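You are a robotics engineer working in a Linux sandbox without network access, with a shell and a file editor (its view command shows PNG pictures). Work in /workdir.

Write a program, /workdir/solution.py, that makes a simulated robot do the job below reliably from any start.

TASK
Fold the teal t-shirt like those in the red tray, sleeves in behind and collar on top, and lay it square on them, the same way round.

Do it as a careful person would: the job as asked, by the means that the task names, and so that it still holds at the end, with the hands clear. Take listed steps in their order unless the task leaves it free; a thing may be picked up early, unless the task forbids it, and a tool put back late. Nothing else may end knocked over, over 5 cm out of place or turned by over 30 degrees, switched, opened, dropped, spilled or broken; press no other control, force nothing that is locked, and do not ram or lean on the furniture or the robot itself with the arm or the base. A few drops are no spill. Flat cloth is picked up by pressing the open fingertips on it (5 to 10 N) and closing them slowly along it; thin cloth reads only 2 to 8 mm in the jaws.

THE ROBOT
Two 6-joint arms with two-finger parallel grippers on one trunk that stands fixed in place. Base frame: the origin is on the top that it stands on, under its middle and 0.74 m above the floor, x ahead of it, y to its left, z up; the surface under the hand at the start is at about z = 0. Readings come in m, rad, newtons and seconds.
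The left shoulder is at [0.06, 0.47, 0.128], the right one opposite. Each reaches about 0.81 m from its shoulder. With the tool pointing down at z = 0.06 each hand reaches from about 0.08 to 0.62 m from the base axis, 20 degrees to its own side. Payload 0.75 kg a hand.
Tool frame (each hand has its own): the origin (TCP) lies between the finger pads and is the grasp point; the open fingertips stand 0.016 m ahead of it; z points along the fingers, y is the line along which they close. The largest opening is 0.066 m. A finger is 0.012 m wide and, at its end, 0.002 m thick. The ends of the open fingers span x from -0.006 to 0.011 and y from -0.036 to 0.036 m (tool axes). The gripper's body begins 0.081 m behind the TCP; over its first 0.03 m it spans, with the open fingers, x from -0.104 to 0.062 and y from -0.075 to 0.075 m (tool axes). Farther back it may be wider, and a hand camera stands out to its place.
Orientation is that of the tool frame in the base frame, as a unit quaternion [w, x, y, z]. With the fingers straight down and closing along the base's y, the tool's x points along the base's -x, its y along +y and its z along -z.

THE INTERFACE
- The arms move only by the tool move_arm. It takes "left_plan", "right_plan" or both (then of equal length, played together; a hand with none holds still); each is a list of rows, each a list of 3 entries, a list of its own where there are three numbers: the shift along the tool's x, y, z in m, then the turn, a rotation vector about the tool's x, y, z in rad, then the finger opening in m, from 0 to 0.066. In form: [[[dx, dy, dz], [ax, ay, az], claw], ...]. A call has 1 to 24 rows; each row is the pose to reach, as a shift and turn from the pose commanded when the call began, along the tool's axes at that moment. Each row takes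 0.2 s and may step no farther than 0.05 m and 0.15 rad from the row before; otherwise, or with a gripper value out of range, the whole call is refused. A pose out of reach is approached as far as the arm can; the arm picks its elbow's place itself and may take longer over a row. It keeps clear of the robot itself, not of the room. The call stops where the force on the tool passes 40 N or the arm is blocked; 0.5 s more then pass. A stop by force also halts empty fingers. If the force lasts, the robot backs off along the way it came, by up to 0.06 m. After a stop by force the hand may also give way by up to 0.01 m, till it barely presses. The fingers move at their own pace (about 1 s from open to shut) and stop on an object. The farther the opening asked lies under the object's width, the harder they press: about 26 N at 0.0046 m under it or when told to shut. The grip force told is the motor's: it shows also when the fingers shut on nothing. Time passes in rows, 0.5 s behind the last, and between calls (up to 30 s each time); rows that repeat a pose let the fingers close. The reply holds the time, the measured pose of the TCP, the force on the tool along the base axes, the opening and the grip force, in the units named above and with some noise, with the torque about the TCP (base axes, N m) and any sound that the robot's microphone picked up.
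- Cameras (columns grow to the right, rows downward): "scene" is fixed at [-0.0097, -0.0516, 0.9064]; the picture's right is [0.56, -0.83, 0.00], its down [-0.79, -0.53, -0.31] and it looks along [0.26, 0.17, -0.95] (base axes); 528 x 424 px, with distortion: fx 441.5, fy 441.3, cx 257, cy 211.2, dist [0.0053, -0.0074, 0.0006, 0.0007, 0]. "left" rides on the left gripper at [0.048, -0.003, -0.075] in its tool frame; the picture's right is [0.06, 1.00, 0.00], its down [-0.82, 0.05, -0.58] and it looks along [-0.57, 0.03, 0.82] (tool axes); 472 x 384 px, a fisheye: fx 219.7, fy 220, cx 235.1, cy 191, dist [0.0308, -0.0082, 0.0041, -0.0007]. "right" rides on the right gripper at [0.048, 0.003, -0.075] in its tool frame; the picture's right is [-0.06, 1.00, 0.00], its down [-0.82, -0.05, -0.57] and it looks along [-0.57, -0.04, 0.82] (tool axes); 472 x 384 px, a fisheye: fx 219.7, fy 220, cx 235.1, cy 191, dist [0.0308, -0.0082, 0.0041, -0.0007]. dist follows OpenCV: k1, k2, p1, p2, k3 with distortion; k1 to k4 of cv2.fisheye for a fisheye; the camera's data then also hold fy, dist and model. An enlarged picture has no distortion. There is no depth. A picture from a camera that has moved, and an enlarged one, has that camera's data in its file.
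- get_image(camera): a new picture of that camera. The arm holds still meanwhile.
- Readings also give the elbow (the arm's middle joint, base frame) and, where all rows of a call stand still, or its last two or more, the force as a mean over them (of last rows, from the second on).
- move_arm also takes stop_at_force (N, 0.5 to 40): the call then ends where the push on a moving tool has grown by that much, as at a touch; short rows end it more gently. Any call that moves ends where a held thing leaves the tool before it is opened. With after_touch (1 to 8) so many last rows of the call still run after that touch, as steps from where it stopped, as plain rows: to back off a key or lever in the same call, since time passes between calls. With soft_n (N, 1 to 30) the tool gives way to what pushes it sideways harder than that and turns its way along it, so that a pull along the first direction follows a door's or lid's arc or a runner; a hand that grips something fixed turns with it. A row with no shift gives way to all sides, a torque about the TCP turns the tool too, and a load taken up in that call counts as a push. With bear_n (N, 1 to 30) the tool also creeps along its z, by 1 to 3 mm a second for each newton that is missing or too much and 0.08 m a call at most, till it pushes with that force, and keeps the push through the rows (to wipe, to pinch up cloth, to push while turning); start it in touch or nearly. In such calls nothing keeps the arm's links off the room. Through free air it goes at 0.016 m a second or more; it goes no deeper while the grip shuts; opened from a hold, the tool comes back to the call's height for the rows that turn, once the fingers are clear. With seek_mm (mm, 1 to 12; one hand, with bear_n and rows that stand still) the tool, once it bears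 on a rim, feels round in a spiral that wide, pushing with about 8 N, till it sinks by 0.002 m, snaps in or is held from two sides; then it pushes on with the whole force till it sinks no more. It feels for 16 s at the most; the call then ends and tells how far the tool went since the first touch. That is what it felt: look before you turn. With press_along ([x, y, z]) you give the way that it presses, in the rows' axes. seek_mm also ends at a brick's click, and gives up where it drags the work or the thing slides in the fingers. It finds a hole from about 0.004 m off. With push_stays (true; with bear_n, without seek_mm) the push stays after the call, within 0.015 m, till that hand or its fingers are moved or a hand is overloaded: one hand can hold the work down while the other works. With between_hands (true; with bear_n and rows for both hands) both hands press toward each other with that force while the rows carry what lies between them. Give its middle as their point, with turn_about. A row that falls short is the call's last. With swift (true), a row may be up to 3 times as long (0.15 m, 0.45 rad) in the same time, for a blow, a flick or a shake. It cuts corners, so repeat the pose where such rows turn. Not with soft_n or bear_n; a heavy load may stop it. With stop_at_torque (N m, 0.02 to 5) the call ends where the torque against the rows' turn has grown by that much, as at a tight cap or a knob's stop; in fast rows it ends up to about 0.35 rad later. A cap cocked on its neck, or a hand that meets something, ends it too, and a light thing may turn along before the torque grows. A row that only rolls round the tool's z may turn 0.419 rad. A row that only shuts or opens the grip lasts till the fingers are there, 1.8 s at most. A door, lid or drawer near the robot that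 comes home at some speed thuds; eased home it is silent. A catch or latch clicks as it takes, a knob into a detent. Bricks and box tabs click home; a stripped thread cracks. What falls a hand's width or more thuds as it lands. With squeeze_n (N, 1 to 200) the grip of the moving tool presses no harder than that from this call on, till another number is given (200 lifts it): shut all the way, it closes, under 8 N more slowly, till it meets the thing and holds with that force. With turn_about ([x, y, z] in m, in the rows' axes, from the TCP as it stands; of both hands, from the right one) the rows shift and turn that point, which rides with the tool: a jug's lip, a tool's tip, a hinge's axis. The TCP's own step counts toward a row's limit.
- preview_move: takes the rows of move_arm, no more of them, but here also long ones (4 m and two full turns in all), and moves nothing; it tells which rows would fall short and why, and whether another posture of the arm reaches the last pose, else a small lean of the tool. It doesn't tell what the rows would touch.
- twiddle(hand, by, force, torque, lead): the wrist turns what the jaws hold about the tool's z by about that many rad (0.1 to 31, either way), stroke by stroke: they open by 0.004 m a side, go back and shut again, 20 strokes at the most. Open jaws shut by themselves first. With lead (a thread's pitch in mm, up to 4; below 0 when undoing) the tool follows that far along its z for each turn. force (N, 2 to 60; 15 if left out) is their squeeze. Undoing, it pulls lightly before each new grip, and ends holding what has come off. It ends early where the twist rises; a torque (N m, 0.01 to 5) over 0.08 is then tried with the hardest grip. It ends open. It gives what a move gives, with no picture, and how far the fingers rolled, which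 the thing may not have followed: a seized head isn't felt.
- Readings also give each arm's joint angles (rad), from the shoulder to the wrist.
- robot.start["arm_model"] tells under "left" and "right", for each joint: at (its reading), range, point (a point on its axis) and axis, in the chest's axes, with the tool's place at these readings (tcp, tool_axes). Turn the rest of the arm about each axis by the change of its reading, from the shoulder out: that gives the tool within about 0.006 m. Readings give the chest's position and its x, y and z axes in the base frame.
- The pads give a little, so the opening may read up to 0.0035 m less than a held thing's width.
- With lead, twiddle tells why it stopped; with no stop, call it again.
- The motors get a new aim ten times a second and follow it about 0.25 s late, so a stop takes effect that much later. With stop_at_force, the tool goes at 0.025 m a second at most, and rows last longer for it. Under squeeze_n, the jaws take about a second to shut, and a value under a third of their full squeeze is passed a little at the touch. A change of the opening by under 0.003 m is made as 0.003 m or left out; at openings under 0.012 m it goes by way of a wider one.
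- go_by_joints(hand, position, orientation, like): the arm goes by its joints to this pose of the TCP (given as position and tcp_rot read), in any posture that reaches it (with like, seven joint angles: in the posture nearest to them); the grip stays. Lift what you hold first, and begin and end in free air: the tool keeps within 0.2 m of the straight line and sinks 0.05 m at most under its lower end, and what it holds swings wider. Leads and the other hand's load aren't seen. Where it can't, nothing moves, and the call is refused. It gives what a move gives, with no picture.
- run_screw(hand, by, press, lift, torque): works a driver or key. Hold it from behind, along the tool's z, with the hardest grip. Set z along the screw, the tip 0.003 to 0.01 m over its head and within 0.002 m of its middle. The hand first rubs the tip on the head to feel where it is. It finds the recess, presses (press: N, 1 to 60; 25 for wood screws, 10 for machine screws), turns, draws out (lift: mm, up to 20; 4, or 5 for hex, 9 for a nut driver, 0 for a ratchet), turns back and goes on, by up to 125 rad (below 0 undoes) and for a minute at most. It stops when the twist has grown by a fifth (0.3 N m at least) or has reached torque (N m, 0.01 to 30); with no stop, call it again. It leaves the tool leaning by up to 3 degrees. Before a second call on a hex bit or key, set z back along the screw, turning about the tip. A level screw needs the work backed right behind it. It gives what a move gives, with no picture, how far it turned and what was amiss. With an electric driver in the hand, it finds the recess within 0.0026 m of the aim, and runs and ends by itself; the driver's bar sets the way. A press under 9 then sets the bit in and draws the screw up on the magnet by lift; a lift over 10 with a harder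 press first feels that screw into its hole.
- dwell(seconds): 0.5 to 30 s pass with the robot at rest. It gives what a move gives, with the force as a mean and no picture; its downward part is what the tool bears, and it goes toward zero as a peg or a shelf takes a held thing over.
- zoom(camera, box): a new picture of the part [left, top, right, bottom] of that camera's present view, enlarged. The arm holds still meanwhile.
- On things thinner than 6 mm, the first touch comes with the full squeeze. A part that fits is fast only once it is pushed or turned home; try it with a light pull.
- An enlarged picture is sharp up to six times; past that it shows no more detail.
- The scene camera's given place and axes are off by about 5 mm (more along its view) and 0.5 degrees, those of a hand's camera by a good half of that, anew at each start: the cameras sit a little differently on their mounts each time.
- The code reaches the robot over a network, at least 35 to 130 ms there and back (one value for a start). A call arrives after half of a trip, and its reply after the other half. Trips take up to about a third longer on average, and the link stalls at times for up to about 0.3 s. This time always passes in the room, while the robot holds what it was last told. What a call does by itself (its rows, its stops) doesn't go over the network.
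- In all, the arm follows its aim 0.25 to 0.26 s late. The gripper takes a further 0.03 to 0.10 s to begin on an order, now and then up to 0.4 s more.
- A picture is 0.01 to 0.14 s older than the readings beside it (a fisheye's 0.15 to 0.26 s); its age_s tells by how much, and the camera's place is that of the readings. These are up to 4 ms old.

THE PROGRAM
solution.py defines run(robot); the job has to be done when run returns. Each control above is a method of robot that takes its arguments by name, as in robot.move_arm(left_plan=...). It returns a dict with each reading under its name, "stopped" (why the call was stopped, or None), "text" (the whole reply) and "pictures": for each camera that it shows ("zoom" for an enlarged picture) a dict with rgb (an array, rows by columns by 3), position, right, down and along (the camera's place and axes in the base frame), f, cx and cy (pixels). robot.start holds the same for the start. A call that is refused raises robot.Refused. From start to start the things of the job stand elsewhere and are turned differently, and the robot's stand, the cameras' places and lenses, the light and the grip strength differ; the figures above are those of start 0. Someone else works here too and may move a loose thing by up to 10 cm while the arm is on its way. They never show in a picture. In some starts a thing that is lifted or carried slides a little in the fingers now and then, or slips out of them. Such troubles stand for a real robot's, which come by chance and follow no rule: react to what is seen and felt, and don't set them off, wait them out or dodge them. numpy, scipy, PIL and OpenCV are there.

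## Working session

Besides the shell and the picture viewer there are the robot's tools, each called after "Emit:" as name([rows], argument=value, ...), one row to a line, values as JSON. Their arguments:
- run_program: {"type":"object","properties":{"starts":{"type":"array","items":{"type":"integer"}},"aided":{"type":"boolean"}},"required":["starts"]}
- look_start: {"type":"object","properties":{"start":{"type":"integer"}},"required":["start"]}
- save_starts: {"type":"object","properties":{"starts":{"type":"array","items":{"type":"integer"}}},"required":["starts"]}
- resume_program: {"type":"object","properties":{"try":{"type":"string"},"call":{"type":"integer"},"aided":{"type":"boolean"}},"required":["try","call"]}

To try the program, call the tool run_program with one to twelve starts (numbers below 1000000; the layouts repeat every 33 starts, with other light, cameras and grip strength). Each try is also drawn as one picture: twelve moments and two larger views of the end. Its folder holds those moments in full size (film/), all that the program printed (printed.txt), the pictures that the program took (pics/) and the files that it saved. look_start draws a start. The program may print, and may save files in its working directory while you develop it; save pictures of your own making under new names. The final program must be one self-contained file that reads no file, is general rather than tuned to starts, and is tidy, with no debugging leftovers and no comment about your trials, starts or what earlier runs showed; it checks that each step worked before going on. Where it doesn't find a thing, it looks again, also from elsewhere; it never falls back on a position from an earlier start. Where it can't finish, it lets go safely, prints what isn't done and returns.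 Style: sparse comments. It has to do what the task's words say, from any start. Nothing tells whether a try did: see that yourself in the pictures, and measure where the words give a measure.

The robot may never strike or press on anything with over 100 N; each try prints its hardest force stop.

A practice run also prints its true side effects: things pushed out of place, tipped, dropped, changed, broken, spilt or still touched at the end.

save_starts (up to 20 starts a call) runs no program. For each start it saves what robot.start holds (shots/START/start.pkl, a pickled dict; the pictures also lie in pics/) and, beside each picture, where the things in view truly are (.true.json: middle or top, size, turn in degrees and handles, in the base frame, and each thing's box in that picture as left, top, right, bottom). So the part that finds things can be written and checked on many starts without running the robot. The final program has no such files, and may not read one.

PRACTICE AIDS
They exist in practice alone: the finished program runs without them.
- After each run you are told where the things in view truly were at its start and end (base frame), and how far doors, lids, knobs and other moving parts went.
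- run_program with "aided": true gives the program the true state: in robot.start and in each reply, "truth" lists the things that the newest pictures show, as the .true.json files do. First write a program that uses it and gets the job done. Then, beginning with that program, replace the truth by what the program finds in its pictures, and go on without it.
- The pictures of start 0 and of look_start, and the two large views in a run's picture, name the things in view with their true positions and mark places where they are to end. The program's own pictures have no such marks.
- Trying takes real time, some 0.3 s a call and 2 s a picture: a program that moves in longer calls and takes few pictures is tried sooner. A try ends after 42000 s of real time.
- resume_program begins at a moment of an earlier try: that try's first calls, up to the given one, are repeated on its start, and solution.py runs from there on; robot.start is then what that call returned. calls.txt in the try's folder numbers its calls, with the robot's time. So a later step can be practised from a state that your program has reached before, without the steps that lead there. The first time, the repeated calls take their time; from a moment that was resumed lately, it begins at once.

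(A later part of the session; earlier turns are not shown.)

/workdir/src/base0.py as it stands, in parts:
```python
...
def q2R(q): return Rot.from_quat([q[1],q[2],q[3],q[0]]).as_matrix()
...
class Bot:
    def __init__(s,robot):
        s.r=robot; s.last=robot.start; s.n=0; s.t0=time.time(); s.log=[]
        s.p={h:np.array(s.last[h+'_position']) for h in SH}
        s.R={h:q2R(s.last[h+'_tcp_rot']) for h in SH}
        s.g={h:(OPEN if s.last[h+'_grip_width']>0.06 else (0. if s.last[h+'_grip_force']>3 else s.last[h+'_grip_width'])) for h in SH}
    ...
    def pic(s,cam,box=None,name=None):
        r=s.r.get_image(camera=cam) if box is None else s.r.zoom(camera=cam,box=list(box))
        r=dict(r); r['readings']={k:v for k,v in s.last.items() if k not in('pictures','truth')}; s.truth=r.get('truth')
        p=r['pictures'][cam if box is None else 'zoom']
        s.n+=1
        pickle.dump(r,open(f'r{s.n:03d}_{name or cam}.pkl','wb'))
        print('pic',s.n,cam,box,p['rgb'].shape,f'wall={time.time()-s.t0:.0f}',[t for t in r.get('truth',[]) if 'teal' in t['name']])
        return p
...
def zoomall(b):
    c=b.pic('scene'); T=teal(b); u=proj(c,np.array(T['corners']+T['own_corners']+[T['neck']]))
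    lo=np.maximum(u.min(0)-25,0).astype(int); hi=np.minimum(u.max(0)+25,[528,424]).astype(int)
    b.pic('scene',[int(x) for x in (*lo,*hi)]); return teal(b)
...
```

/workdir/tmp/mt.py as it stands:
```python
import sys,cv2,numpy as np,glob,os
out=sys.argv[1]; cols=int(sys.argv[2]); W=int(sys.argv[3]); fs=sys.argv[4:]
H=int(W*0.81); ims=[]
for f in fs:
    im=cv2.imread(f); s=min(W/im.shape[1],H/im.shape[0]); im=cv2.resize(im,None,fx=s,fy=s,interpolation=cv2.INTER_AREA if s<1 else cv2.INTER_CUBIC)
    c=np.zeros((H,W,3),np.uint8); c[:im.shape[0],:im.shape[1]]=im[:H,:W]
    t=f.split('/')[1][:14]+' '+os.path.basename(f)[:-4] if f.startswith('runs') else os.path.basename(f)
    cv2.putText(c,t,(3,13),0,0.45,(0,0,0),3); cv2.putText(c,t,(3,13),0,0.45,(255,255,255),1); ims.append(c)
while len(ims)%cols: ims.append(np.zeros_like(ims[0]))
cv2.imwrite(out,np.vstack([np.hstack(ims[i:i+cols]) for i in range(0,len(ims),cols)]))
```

```bash
cd /workdir; for s in 1 2 14 18 21 30; do echo == $s; grep -v ^pic runs/007_start$s/log.txt | sed 's/ q \[.*//; s/rerr \[[^]]*\]//; s/ p \[[^]]*\]//; s/stop=None//' | paste - - - | tr -s ' \t' ' '; done; F=""; for s in 1 2 14 18 21 30; do P=runs/007_start$s/pics; F="$F $(ls $P/*zoom.png| head -2 | tr '\n' ' ')"; done; python3 tmp/mt.py tmp/v.png 4 400 $F
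```

```text
== 1
[press] t=2.4 wall=24 left err [ 0.0009 -0.0058 0.0089] F [-0.5, 0.3, 11.5] w 0.0448 0.1 right err [0.004 0.0046 0.0134] F [-2.4, -2.1, 16.2] w 0.0452 0.5
[shut] t=8.0 wall=293 left err [ 0.0024 -0.0055 0.0067] F [0.3, 0.0, 5.3] w 0.0057 2.3 right err [0.004 0.0064 0.0106] F [-1.4, -1.8, 11.4] w 0.0065 17.4
[lift] t=10.9 wall=380 left err [-0.0028 -0.0092 -0.0088] F [1.8, -4.7, 1.8] w 0.0034 22.0 right err [-0.002 0.0022 -0.0019] F [-4.4, 0.0, -5.3] w 0.0068 18.3
[laid] t=14.3 wall=465 left err [-0.0017 -0.0052 -0.0001] F [0.8, -6.1, -0.4] w 0.0034 22.1 right err [0.0012 0.0033 0.0021] F [2.6, 4.8, 0.3] w 0.0068 17.3
[press] t=22.0 wall=548 left err [ 0.0005 -0.0016 0.0072] F [-7.5, 6.6, 3.1] w 0.0346 0.3 right err [0.003 0.0063 0.0097] F [-1.3, -1.1, 16.0] w 0.0342 0.0
[shut] t=27.6 wall=704 left err [ 0.0018 -0.0023 0.0064] F [-0.9, 2.0, 1.9] w 0.0065 2.4 right err [0.003 0.01 0.0098] F [1.9, 2.2, 14.4] w 0.0076 4.4
[lift2] t=30.9 wall=763 left err [ 0.0054 -0.0047 -0.0137] F [0.8, -0.9, -1.4] w 0.0015 20.0 right err [ 0.0039 -0.0021 -0.0064] F [3.1, 2.4, 4.7] w 0.003 21.9
[laid2] t=35.8 wall=848 left err [ 0.0042 -0.0025 -0.0033] F [1.0, -5.2, 0.3] w 0.0015 20.3 right err [ 0.0043 -0.0002 0.0037] F [2.7, 4.4, -0.4] w 0.003 22.1
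[open] t=37.0 wall=866 left err [ 0.0043 -0.0021 -0.0037] F [1.8, -5.6, -1.7] w 0.0353 0.1 right err [ 0.0034 -0.0007 0.0032] F [0.6, 2.5, 0.5] w 0.035 0.1
== 2
[press] t=2.4 wall=24 left err [ 0.002 -0.0039 0.0121] F [-0.4, -0.3, 11.1] w 0.0452 0.9 right err [0.001 0.0042 0.0125] F [-1.4, -1.8, 17.5] w 0.0452 1.1
[shut] t=8.1 wall=276 left err [ 0.0061 -0.0038 0.0122] F [0.6, -1.2, 11.5] w 0.0071 3.9 right err [0.002 0.0057 0.011 ] F [0.1, 0.3, 11.1] w 0.0061 25.4
[lift] t=10.7 wall=359 left err [-0.0056 -0.009 -0.0108] F [2.6, -7.6, 2.3] w 0.0044 33.0 right err [-0.004 0.0036 -0.0021] F [-3.5, 0.4, -3.8] w 0.0058 23.7
[laid] t=14.1 wall=443 left err [-0.0006 -0.0052 -0.0004] F [0.8, -8.7, -2.1] w 0.0044 33.2 right err [0.0009 0.006 0.0014] F [3.0, 6.2, -0.2] w 0.0058 23.6
[press] t=21.2 wall=517 left err [-0.0002 -0.0014 0.0108] F [-6.4, 6.6, 7.9] w 0.0343 0.2 right err [0.0022 0.0036 0.0093] F [-1.3, -1.0, 12.0] w 0.0347 0.0
[shut] t=26.9 wall=679 left err [-0.0011 -0.0052 0.0112] F [-5.2, 5.1, 5.9] w 0.0041 5.8 right err [0.0023 0.0089 0.0093] F [0.4, 1.2, 11.4] w 0.0034 5.6
[lift2] t=30.4 wall=746 left err [ 0.0022 -0.0032 -0.008 ] F [2.8, -2.2, 1.7] w 0.0037 4.4 right err [ 0.0044 0.0005 -0.0052] F [5.2, 2.7, 6.5] w 0.002 32.7
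[laid2] t=35.4 wall=833 left err [ 0.0031 -0.0013 -0.0001] F [2.5, -5.5, 2.3] w 0.0034 3.7 right err [0.0014 0.0026 0.0015] F [0.3, 3.4, -0.6] w 0.002 32.6
[open] t=36.6 wall=856 left err [ 0.0027 -0.0004 0.0002] F [1.9, -4.4, 2.8] w 0.0343 0.2 right err [0.0009 0.0012 0.0012] F [0.5, 3.4, -1.3] w 0.035 0.0
== 14
[press] t=2.1 wall=26 left err [ 0.0025 -0.0041 0.0122] F [0.0, 0.8, 15.9] w 0.0452 0.7 right err [0.0011 0.0034 0.0108] F [0.1, 0.7, 6.9] w 0.0452 0.3
[shut] t=5.4 wall=146 left err [ 0.0071 -0.0022 0.0114] F [0.6, 2.4, 10.6] w 0.0046 15.8 right err [0.0014 0.0037 0.0095] F [-1.1, -1.6, 5.7] w 0.0064 16.9
[lift] t=8.2 wall=280 left err [-0.0016 -0.0061 -0.011 ] F [3.8, -6.1, 2.2] w 0.0046 15.5 right err [-0.0049 0.0001 -0.0011] F [-5.0, 0.0, -5.3] w 0.0061 15.9
[laid] t=11.6 wall=370 left err [-0.0004 -0.0039 -0.0006] F [2.7, -7.3, -0.9] w 0.0046 15.2 right err [0.0014 0.0042 0.0027] F [3.9, 5.4, -0.2] w 0.0061 15.7
[press] t=18.7 wall=445 left err [ 0.001 -0.001 0.0104] F [-6.8, 8.8, 7.9] w 0.0348 0.6 right err [0.0022 0.0022 0.0084] F [0.0, 0.4, 8.6] w 0.0351 0.1
[shut] t=21.6 wall=511 left err [ 0.0026 -0.0032 0.0105] F [-6.7, 7.0, 7.9] w 0.0038 17.2 right err [0.002 0.0028 0.0079] F [-1.3, -1.4, 7.4] w 0.0035 15.6
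[lift2] t=25.0 wall=585 left err [ 0.0042 -0.0032 -0.0112] F [1.2, -1.1, -1.1] w 0.0038 16.2 right err [ 0.0024 -0.0034 -0.0066] F [1.4, 1.1, -1.2] w 0.0035 15.1
[laid2] t=30.0 wall=714 left err [ 0.0042 -0.0023 -0.0006] F [1.8, -4.3, 3.7] w 0.0035 16.2 right err [0.0022 0.0031 0.0012] F [1.8, 3.9, -1.2] w 0.0035 15.5
[open] t=31.3 wall=741 left err [ 0.0037 -0.0012 -0.0008] F [1.3, -3.7, 3.4] w 0.0345 0.0 right err [0.0021 0.0026 0.0007] F [1.0, 2.7, 0.4] w 0.0354 0.0
== 18
[press] t=2.0 wall=24 left err [ 0.002 -0.0022 0.0131] F [-1.1, 2.2, 18.5] w 0.0451 0.9 right err [0.0016 0.0013 0.0118] F [1.2, -0.2, 10.3] w 0.0451 0.1
[shut] t=4.0 wall=103 left err [ 0.0069 -0.0017 0.0122] F [1.4, 0.1, 13.3] w 0.0043 27.8 right err [0.0016 0.0019 0.0101] F [1.4, 0.3, 9.0] w 0.0057 25.9
[lift] t=7.0 wall=253 left err [-0.0011 -0.0081 -0.0128] F [2.3, -4.3, 0.4] w 0.0041 27.2 right err [-0.0013 0.0033 0. ] F [-4.4, -0.5, -5.7] w 0.0054 24.9
[laid] t=10.4 wall=362 left err [-0.0018 -0.0039 -0.0012] F [0.9, -6.1, -0.2] w 0.0041 27.7 right err [0.0017 0.0011 0.0019] F [1.7, 5.8, -1.4] w 0.0054 25.0
[press] t=17.6 wall=441 left err [ 0.0012 -0.0021 0.0129] F [-3.5, 5.1, 11.0] w 0.0351 1.0 right err [0.0025 0.0029 0.0087] F [-1.2, -1.0, 11.0] w 0.0354 0.1
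[shut] t=19.4 wall=487 left err [-0.0011 -0.0049 0.011 ] F [-4.1, 3.7, 7.9] w 0.0024 28.0 right err [0.0044 0.004 0.0089] F [0.2, -0.2, 10.6] w 0.0027 28.4
[lift2] t=22.9 wall=551 left err [ 0.0047 -0.0055 -0.0117] F [4.4, -6.0, 7.1] w 0.0022 28.3 right err [ 0.0022 0.0005 -0.0035] F [4.1, 3.8, 5.9] w 0.0027 28.5
[laid2] t=27.9 wall=665 left err [ 0.0055 -0.0002 -0.0007] F [2.5, -3.4, 4.7] w 0.0022 28.2 right err [0.0032 0.0036 0.002 ] F [1.9, 2.5, 2.8] w 0.0024 27.5
[open] t=29.5 wall=705 left err [ 0.0036 0.0003 -0.0021] F [1.6, -3.7, 2.3] w 0.0348 0.2 right err [0.0017 0.0028 0.0014] F [1.4, 3.3, 0.0] w 0.0346 0.0
== 21
[press] t=2.2 wall=27 left err [ 0.0044 -0.0048 0.0112] F [-0.5, 1.8, 14.3] w 0.0451 0.2 right err [0.0023 0.0074 0.0168] F [-1.4, -3.2, 21.5] w 0.0451 0.7
[shut] t=7.9 wall=298 left err [ 0.0059 -0.0048 0.0093] F [0.2, 0.3, 7.9] w 0.007 5.5 right err [0.0032 0.0075 0.0139] F [-1.8, -2.9, 15.8] w 0.007 12.1
[lift] t=10.5 wall=376 left err [-0.0025 -0.0056 -0.0155] F [0.2, -3.5, -1.9] w 0.0038 29.4 right err [-0.0038 0.0026 0.0004] F [-5.3, -0.6, -5.3] w 0.0067 11.2
[laid] t=13.9 wall=457 left err [-0.0018 -0.005 0.0006] F [1.0, -7.0, -1.6] w 0.0038 29.1 right err [0.0021 0.0037 0.0022] F [3.4, 6.6, -0.9] w 0.0067 11.0
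[press] t=21.3 wall=535 left err [0.002 0.0003 0.0074] F [-5.8, 7.3, 3.1] w 0.0352 0.4 right err [0.0036 0.0013 0.0106] F [-2.2, -1.1, 15.6] w 0.0352 1.3
[shut] t=23.2 wall=588 left err [ 0.0007 -0.0026 0.0078] F [-4.0, 4.7, 3.3] w 0.0032 29.4 right err [0.0043 0.0047 0.0099] F [2.0, 1.2, 11.9] w 0.0032 29.7
[lift2] t=26.6 wall=677 left err [ 0.0036 -0.0042 -0.0119] F [0.3, -1.1, -0.7] w 0.0032 29.4 right err [ 0.0031 0.001 -0.0056] F [2.7, 2.1, 3.8] w 0.0032 28.6
[laid2] t=31.6 wall=776 left err [ 0.0025 -0.0022 -0.003 ] F [1.3, -5.7, 2.4] w 0.0032 29.1 right err [ 0.0032 -0.0006 0.0018] F [2.5, 3.7, 4.3] w 0.0029 28.7
[open] t=32.9 wall=800 left err [ 0.0016 -0.0019 -0.003 ] F [1.1, -3.7, -0.2] w 0.0352 0.1 right err [ 0.0015 -0.0003 0.0016] F [-0.4, 1.4, 1.4] w 0.0349 0.1
== 30
[press] t=2.6 wall=28 left err [ 0.0033 -0.0046 0.0109] F [-1.2, 1.7, 14.7] w 0.0449 0.1 right err [0.0033 0.0045 0.0122] F [-0.7, -1.2, 14.4] w 0.0452 0.5
[shut] t=6.3 wall=167 left err [ 0.0066 -0.0042 0.0101] F [1.8, 1.0, 8.1] w 0.0045 16.7 right err [0.0031 0.0052 0.0101] F [0.3, 1.3, 9.0] w 0.0063 16.8
[lift] t=9.1 wall=294 left err [-0.0019 -0.0073 -0.0125] F [1.6, -4.8, 1.5] w 0.0043 16.6 right err [-0.0042 0.0052 -0.0015] F [-4.7, 1.0, -4.9] w 0.0062 16.6
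[laid] t=12.5 wall=385 left err [ 0.0014 -0.004 0.0026] F [1.4, -6.2, 0.1] w 0.0043 16.3 right err [0.0008 0.0049 0.0027] F [1.7, 5.2, -0.3] w 0.0062 16.7
[press] t=21.6 wall=494 left err [ 0.005 -0.0019 0.0113] F [0.4, -0.6, 10.2] w 0.0344 0.2 right err [0.0006 0.0016 0.0094] F [0.1, -1.0, 11.2] w 0.0349 0.6
[shut] t=24.4 wall=558 left err [ 0.0018 -0.0041 0.0107] F [0.0, -0.7, 7.5] w 0.0039 12.9 right err [0.0008 0.0018 0.0095] F [-1.0, 0.6, 10.0] w 0.0036 14.4
[lift2] t=27.8 wall=648 left err [ 0.0065 -0.0022 -0.011 ] F [1.4, -0.7, -1.2] w 0.0036 17.0 right err [ 0.0024 -0.0012 -0.004 ] F [3.2, 1.7, 4.7] w 0.0035 13.6
[laid2] t=32.9 wall=755 left err [ 0.007 -0.0034 0.0003] F [1.1, -4.6, 3.8] w 0.0035 15.8 right err [0.0027 0.0015 0.0035] F [1.4, 4.2, 0.2] w 0.0034 13.0
[open] t=35.0 wall=795 left err [ 0.0069 -0.0035 0.0005] F [-0.3, 2.4, -1.0] w 0.0354 0.1 right err [0.0025 0.0011 0.0034] F [-0.7, -1.7, 0.3] w 0.0354 0.0
```

View /workdir/tmp/v.png

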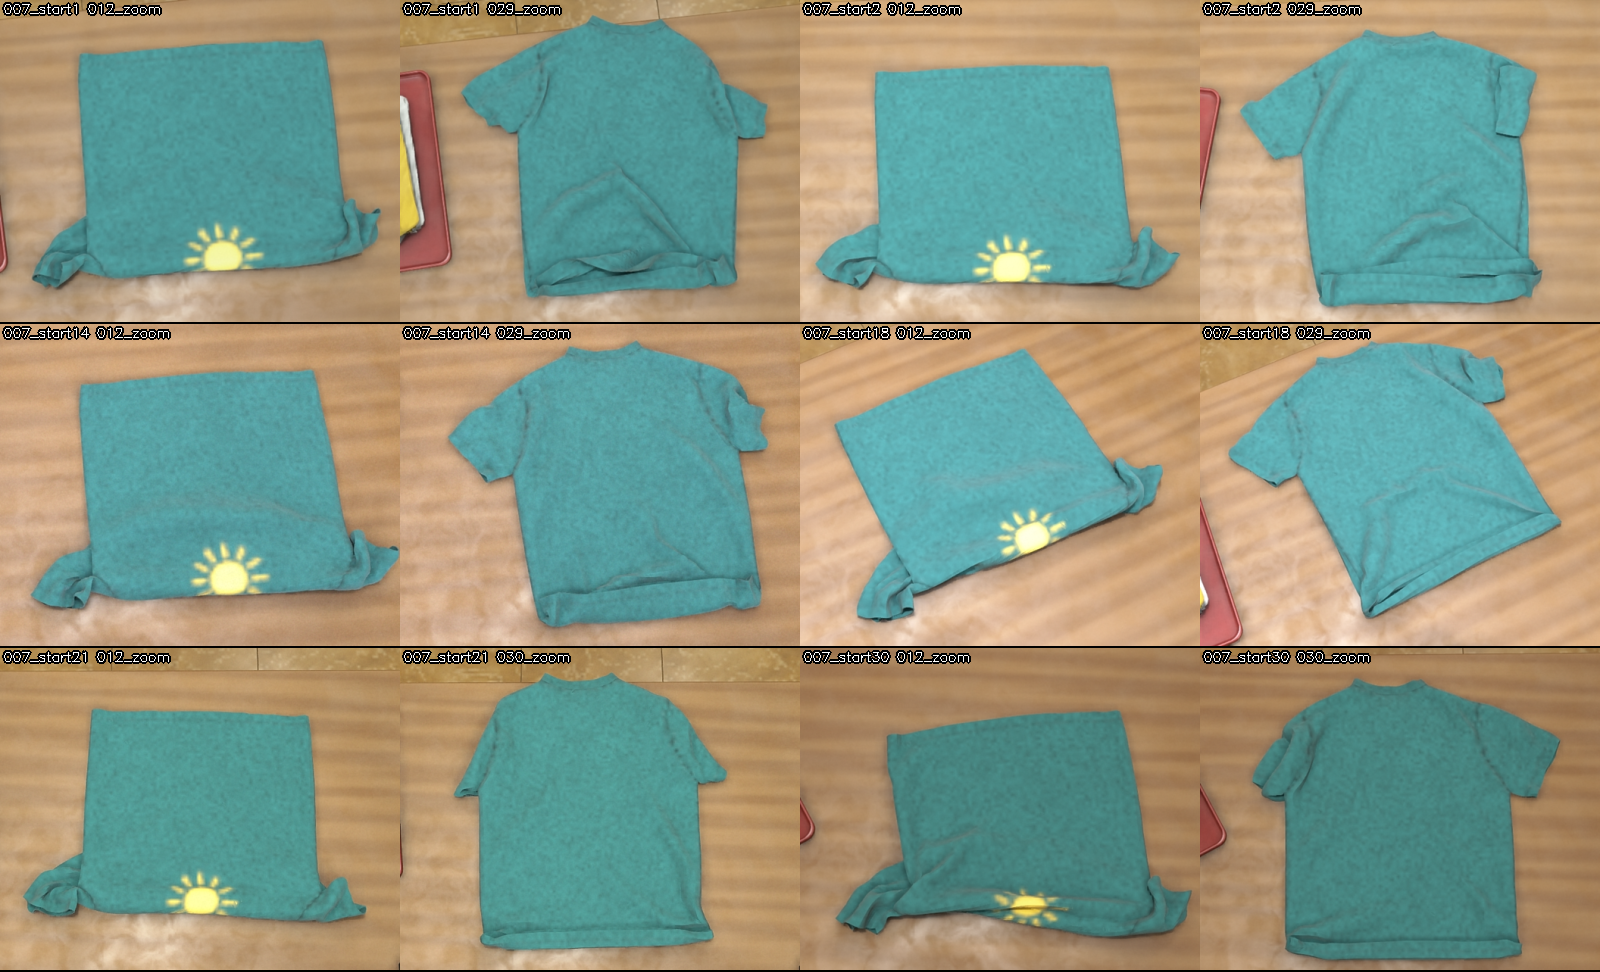

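```bash
cd /workdir; cat > tmp/rect.py <<'E'
import sys; sys.path.insert(0,'/workdir/src')
from base0 import *
from builtins import print
import glob
def pix(c,P):
    d=np.asarray(P,float)-c['position']; x,y,z=d@c['right'],d@c['down'],d@c['along']
    k=c.get('dist')
    if c.get('model')=='fisheye':
        r=np.hypot(x,y)+1e-12; t=np.arctan2(r,z); s=t*(1+k[0]*t**2+k[1]*t**4+k[2]*t**6+k[3]*t**8)/r; u,v=x*s,y*s
    else:
        u,v=x/z,y/z
        if k is not None:
            r2=u*u+v*v; s=1+k[0]*r2+k[1]*r2*r2; u,v=u*s+2*k[2]*u*v+k[3]*(r2+2*u*u),v*s+k[2]*(r2+2*v*v)+2*k[3]*u*v
    return np.stack([c['cx']+c['f']*u,c['cy']+c.get('fy',c['f'])*v],-1)
def top(c,x0=0.05,x1=0.62,y0=-0.42,y1=0.24,res=0.001,z=0.003):
    X,Y=np.meshgrid(np.arange(x1,x0,-res),np.arange(y1,y0,-res),indexing='ij')
    U=pix(c,np.stack([X,Y,0*X+z],-1)).astype(np.float32)
    return cv2.remap(c['rgb'],U[...,0],U[...,1],cv2.INTER_CUBIC)[:,:,::-1].copy(), lambda p:(int(round((y1-p[1])/res)),int(round((x1-p[0])/res)))
def load(f):
    r=pickle.load(open(f,'rb')); return list(r['pictures'].values())[0],r
def draw(f,grid=True,**k):
    c,r=load(f); im,to=top(c,**k)
    if grid:
        for x in np.arange(0.,0.7,0.05):
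            for y in np.arange(-0.6,0.6,0.05): cv2.circle(im,to((x,y)),1,(255,255,255) if round(x*20)%2 or round(y*20)%2 else (0,0,0),-1)
    for T in r.get('truth') or []:
        if 'teal' in T['name']:
            for p in T['own_corners']+[T['neck']]: cv2.circle(im,to(p),2,(0,0,255),-1)
    cv2.putText(im,f.split('runs/')[-1],(3,13),0,0.45,(255,255,255),1)
    return im
def sheet(ims,cols,out):
    H=max(i.shape[0] for i in ims); W=max(i.shape[1] for i in ims)
    ims=[cv2.copyMakeBorder(i,0,H-i.shape[0],0,W-i.shape[1],0) for i in ims]
    while len(ims)%cols: ims.append(np.zeros_like(ims[0]))
    cv2.imwrite(out,np.vstack([np.hstack(ims[i:i+cols]) for i in range(0,len(ims),cols)]))
E
ls runs/007_start30/*.pkl | tr '\n' ' '; cat > tmp/a.py <<'E'
from rect import *
sheet([draw(f'runs/007_start{s}/r{n:03d}_scene.pkl') for s,n in ((30,4),(30,14),(18,14),(2,14))],2,'tmp/v.png')
E
PYTHONPATH=tmp python3 tmp/a.py; F=""; for s in 30 18; do P=runs/007_start$s/pics; F="$F $(ls $P/*zoom.png| tail -5 | tr '\n' ' ')"; done; python3 tmp/mt.py tmp/v1.png 5 330 $F
```

```text
runs/007_start30/r001_left.pkl runs/007_start30/r002_right.pkl runs/007_start30/r003_scene.pkl runs/007_start30/r004_scene.pkl runs/007_start30/r005_left.pkl runs/007_start30/r006_right.pkl runs/007_start30/r007_left.pkl runs/007_start30/r008_right.pkl runs/007_start30/r009_scene.pkl runs/007_start30/r010_left.pkl runs/007_start30/r011_right.pkl runs/007_start30/r012_scene.pkl runs/007_start30/r013_scene.pkl runs/007_start30/r014_scene.pkl runs/007_start30/r015_scene.pkl runs/007_start30/r016_scene.pkl runs/007_start30/r017_scene.pkl runs/007_start30/r018_scene.pkl runs/007_start30/r019_scene.pkl runs/007_start30/r020_scene.pkl Traceback (most recent call last):
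  File "/workdir/tmp/a.py", line 1, in <module>
    from rect import *
  File "/workdir/tmp/rect.py", line 2, in <module>
    from base0 import *
  File "/workdir/src/base0.py", line 2, in <module>
    import numpy as np, cv2
ModuleNotFoundError: No module named 'cv2'
```

View /workdir/tmp/v.png

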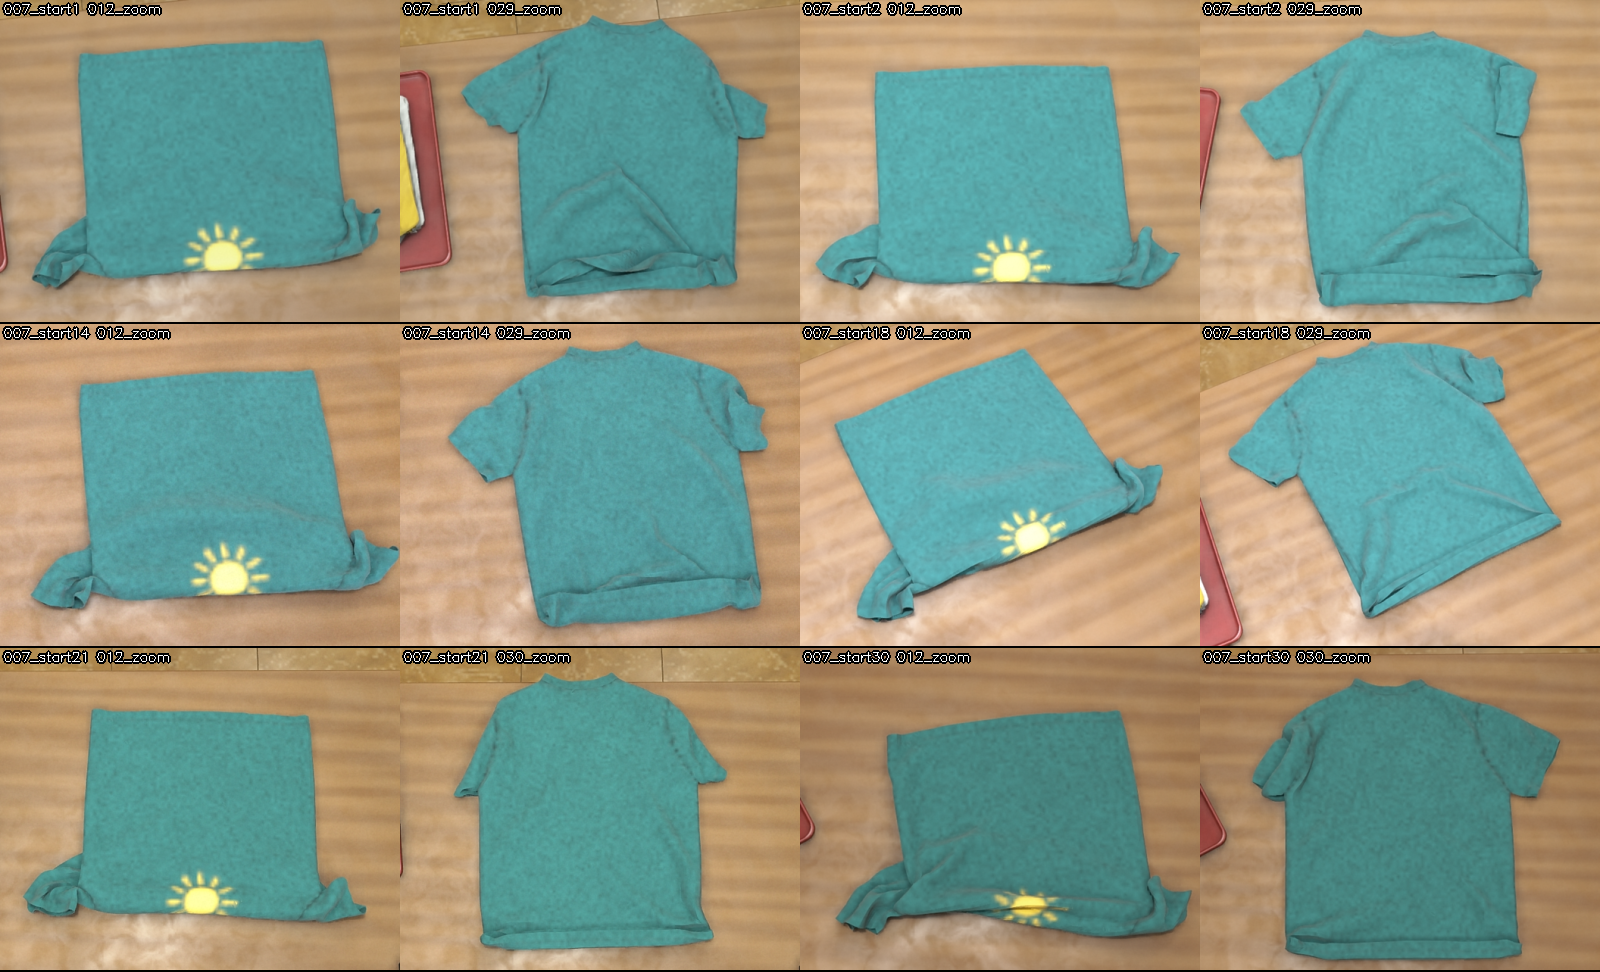

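View /workdir/tmp/v1.png

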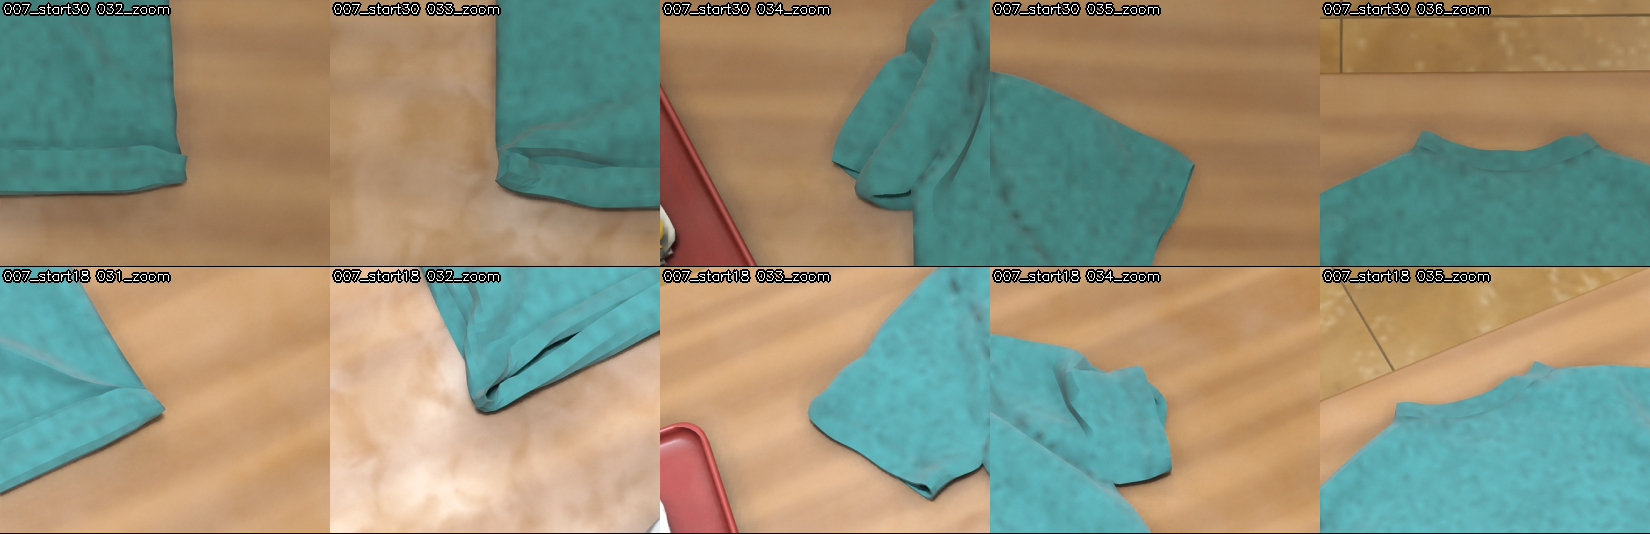

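```bash
cd /workdir; rm tmp/v.png; python3 tmp/a.py
```

```text
(no output)
```

View /workdir/tmp/v.png

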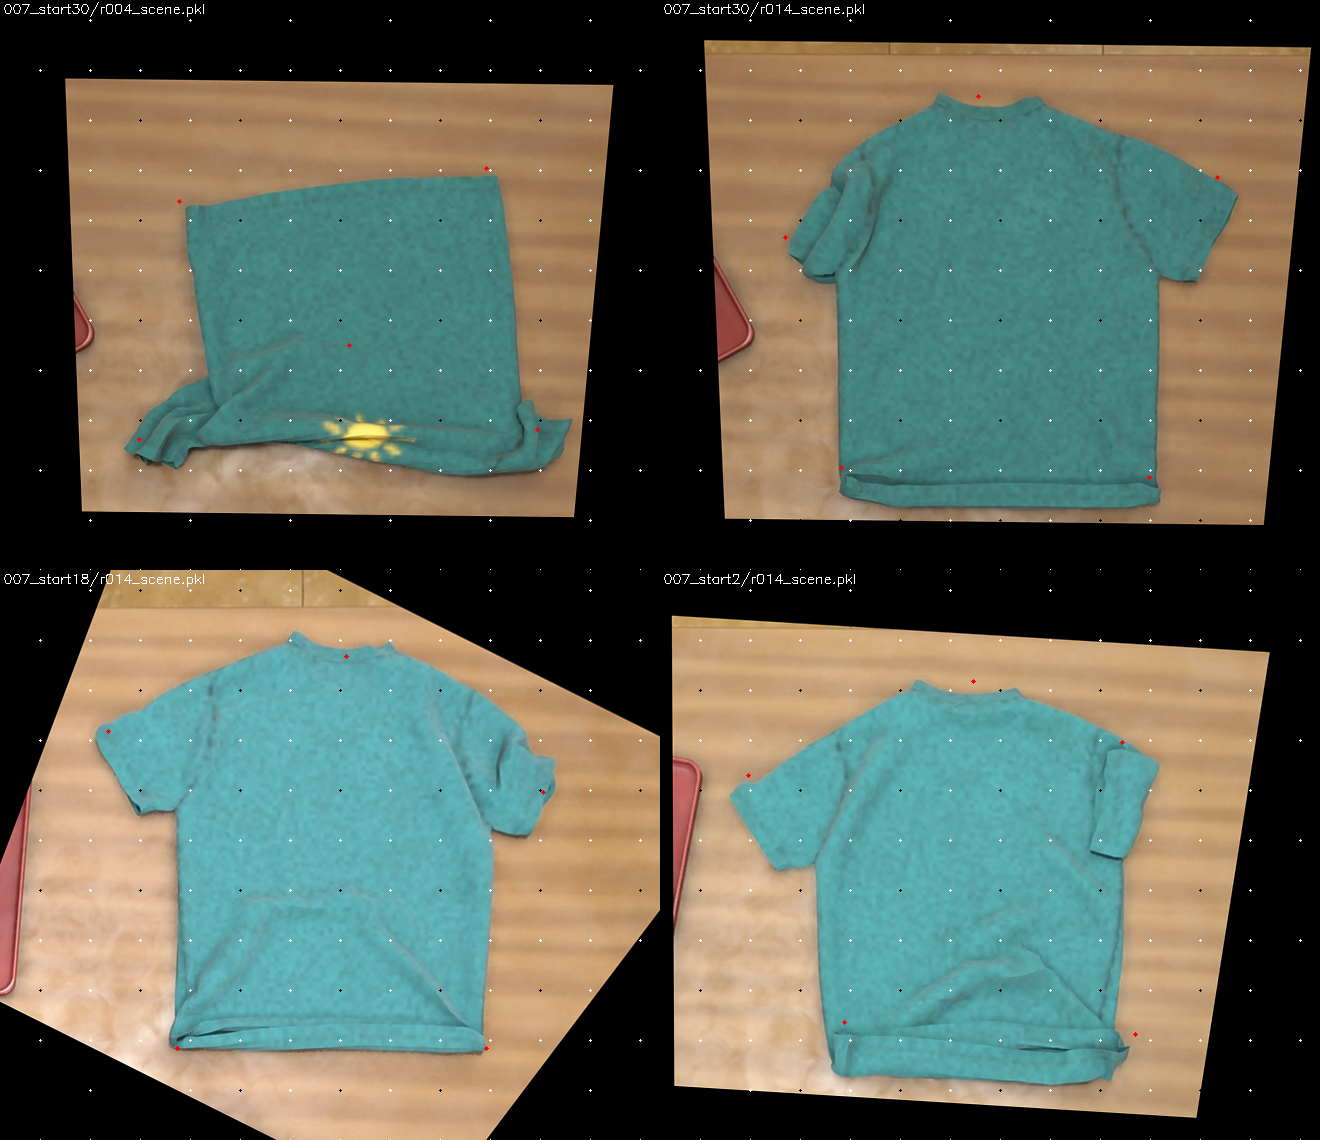

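```bash
cd /workdir; cat > tmp/a.py <<'E'
from rect import *
ims=[]
for s in (1,2,14,18,21,30):
  for n,h in ((5,'left'),(6,'right')):
    f=f'runs/007_start{s}/r{n:03d}_{h}.pkl'; c,r=load(f); p=r['readings'][h+'_position']; R=q2R(r['readings'][h+'_tcp_rot'])
    im,to=top(c,p[0]-0.07,p[0]+0.07,p[1]-0.07,p[1]+0.07,res=0.0005,z=p[2]-0.017)
    c0,r0=load(f'runs/007_start{s}/r004_scene.pkl')
    for q in r0['truth'][0]['own_corners']: cv2.circle(im,to(q),3,(0,0,255),-1)
    w=r['readings'][h+'_grip_width']
    for sg in (-1,1): cv2.line(im,to(p+R@[-0.006,sg*w/2,0.016]),to(p+R@[0.011,sg*w/2,0.016]),(0,255,255),1)
    ims.append(im)
sheet(ims,6,'tmp/v.png')
E
python3 tmp/a.py
```

```text
(no output)
```

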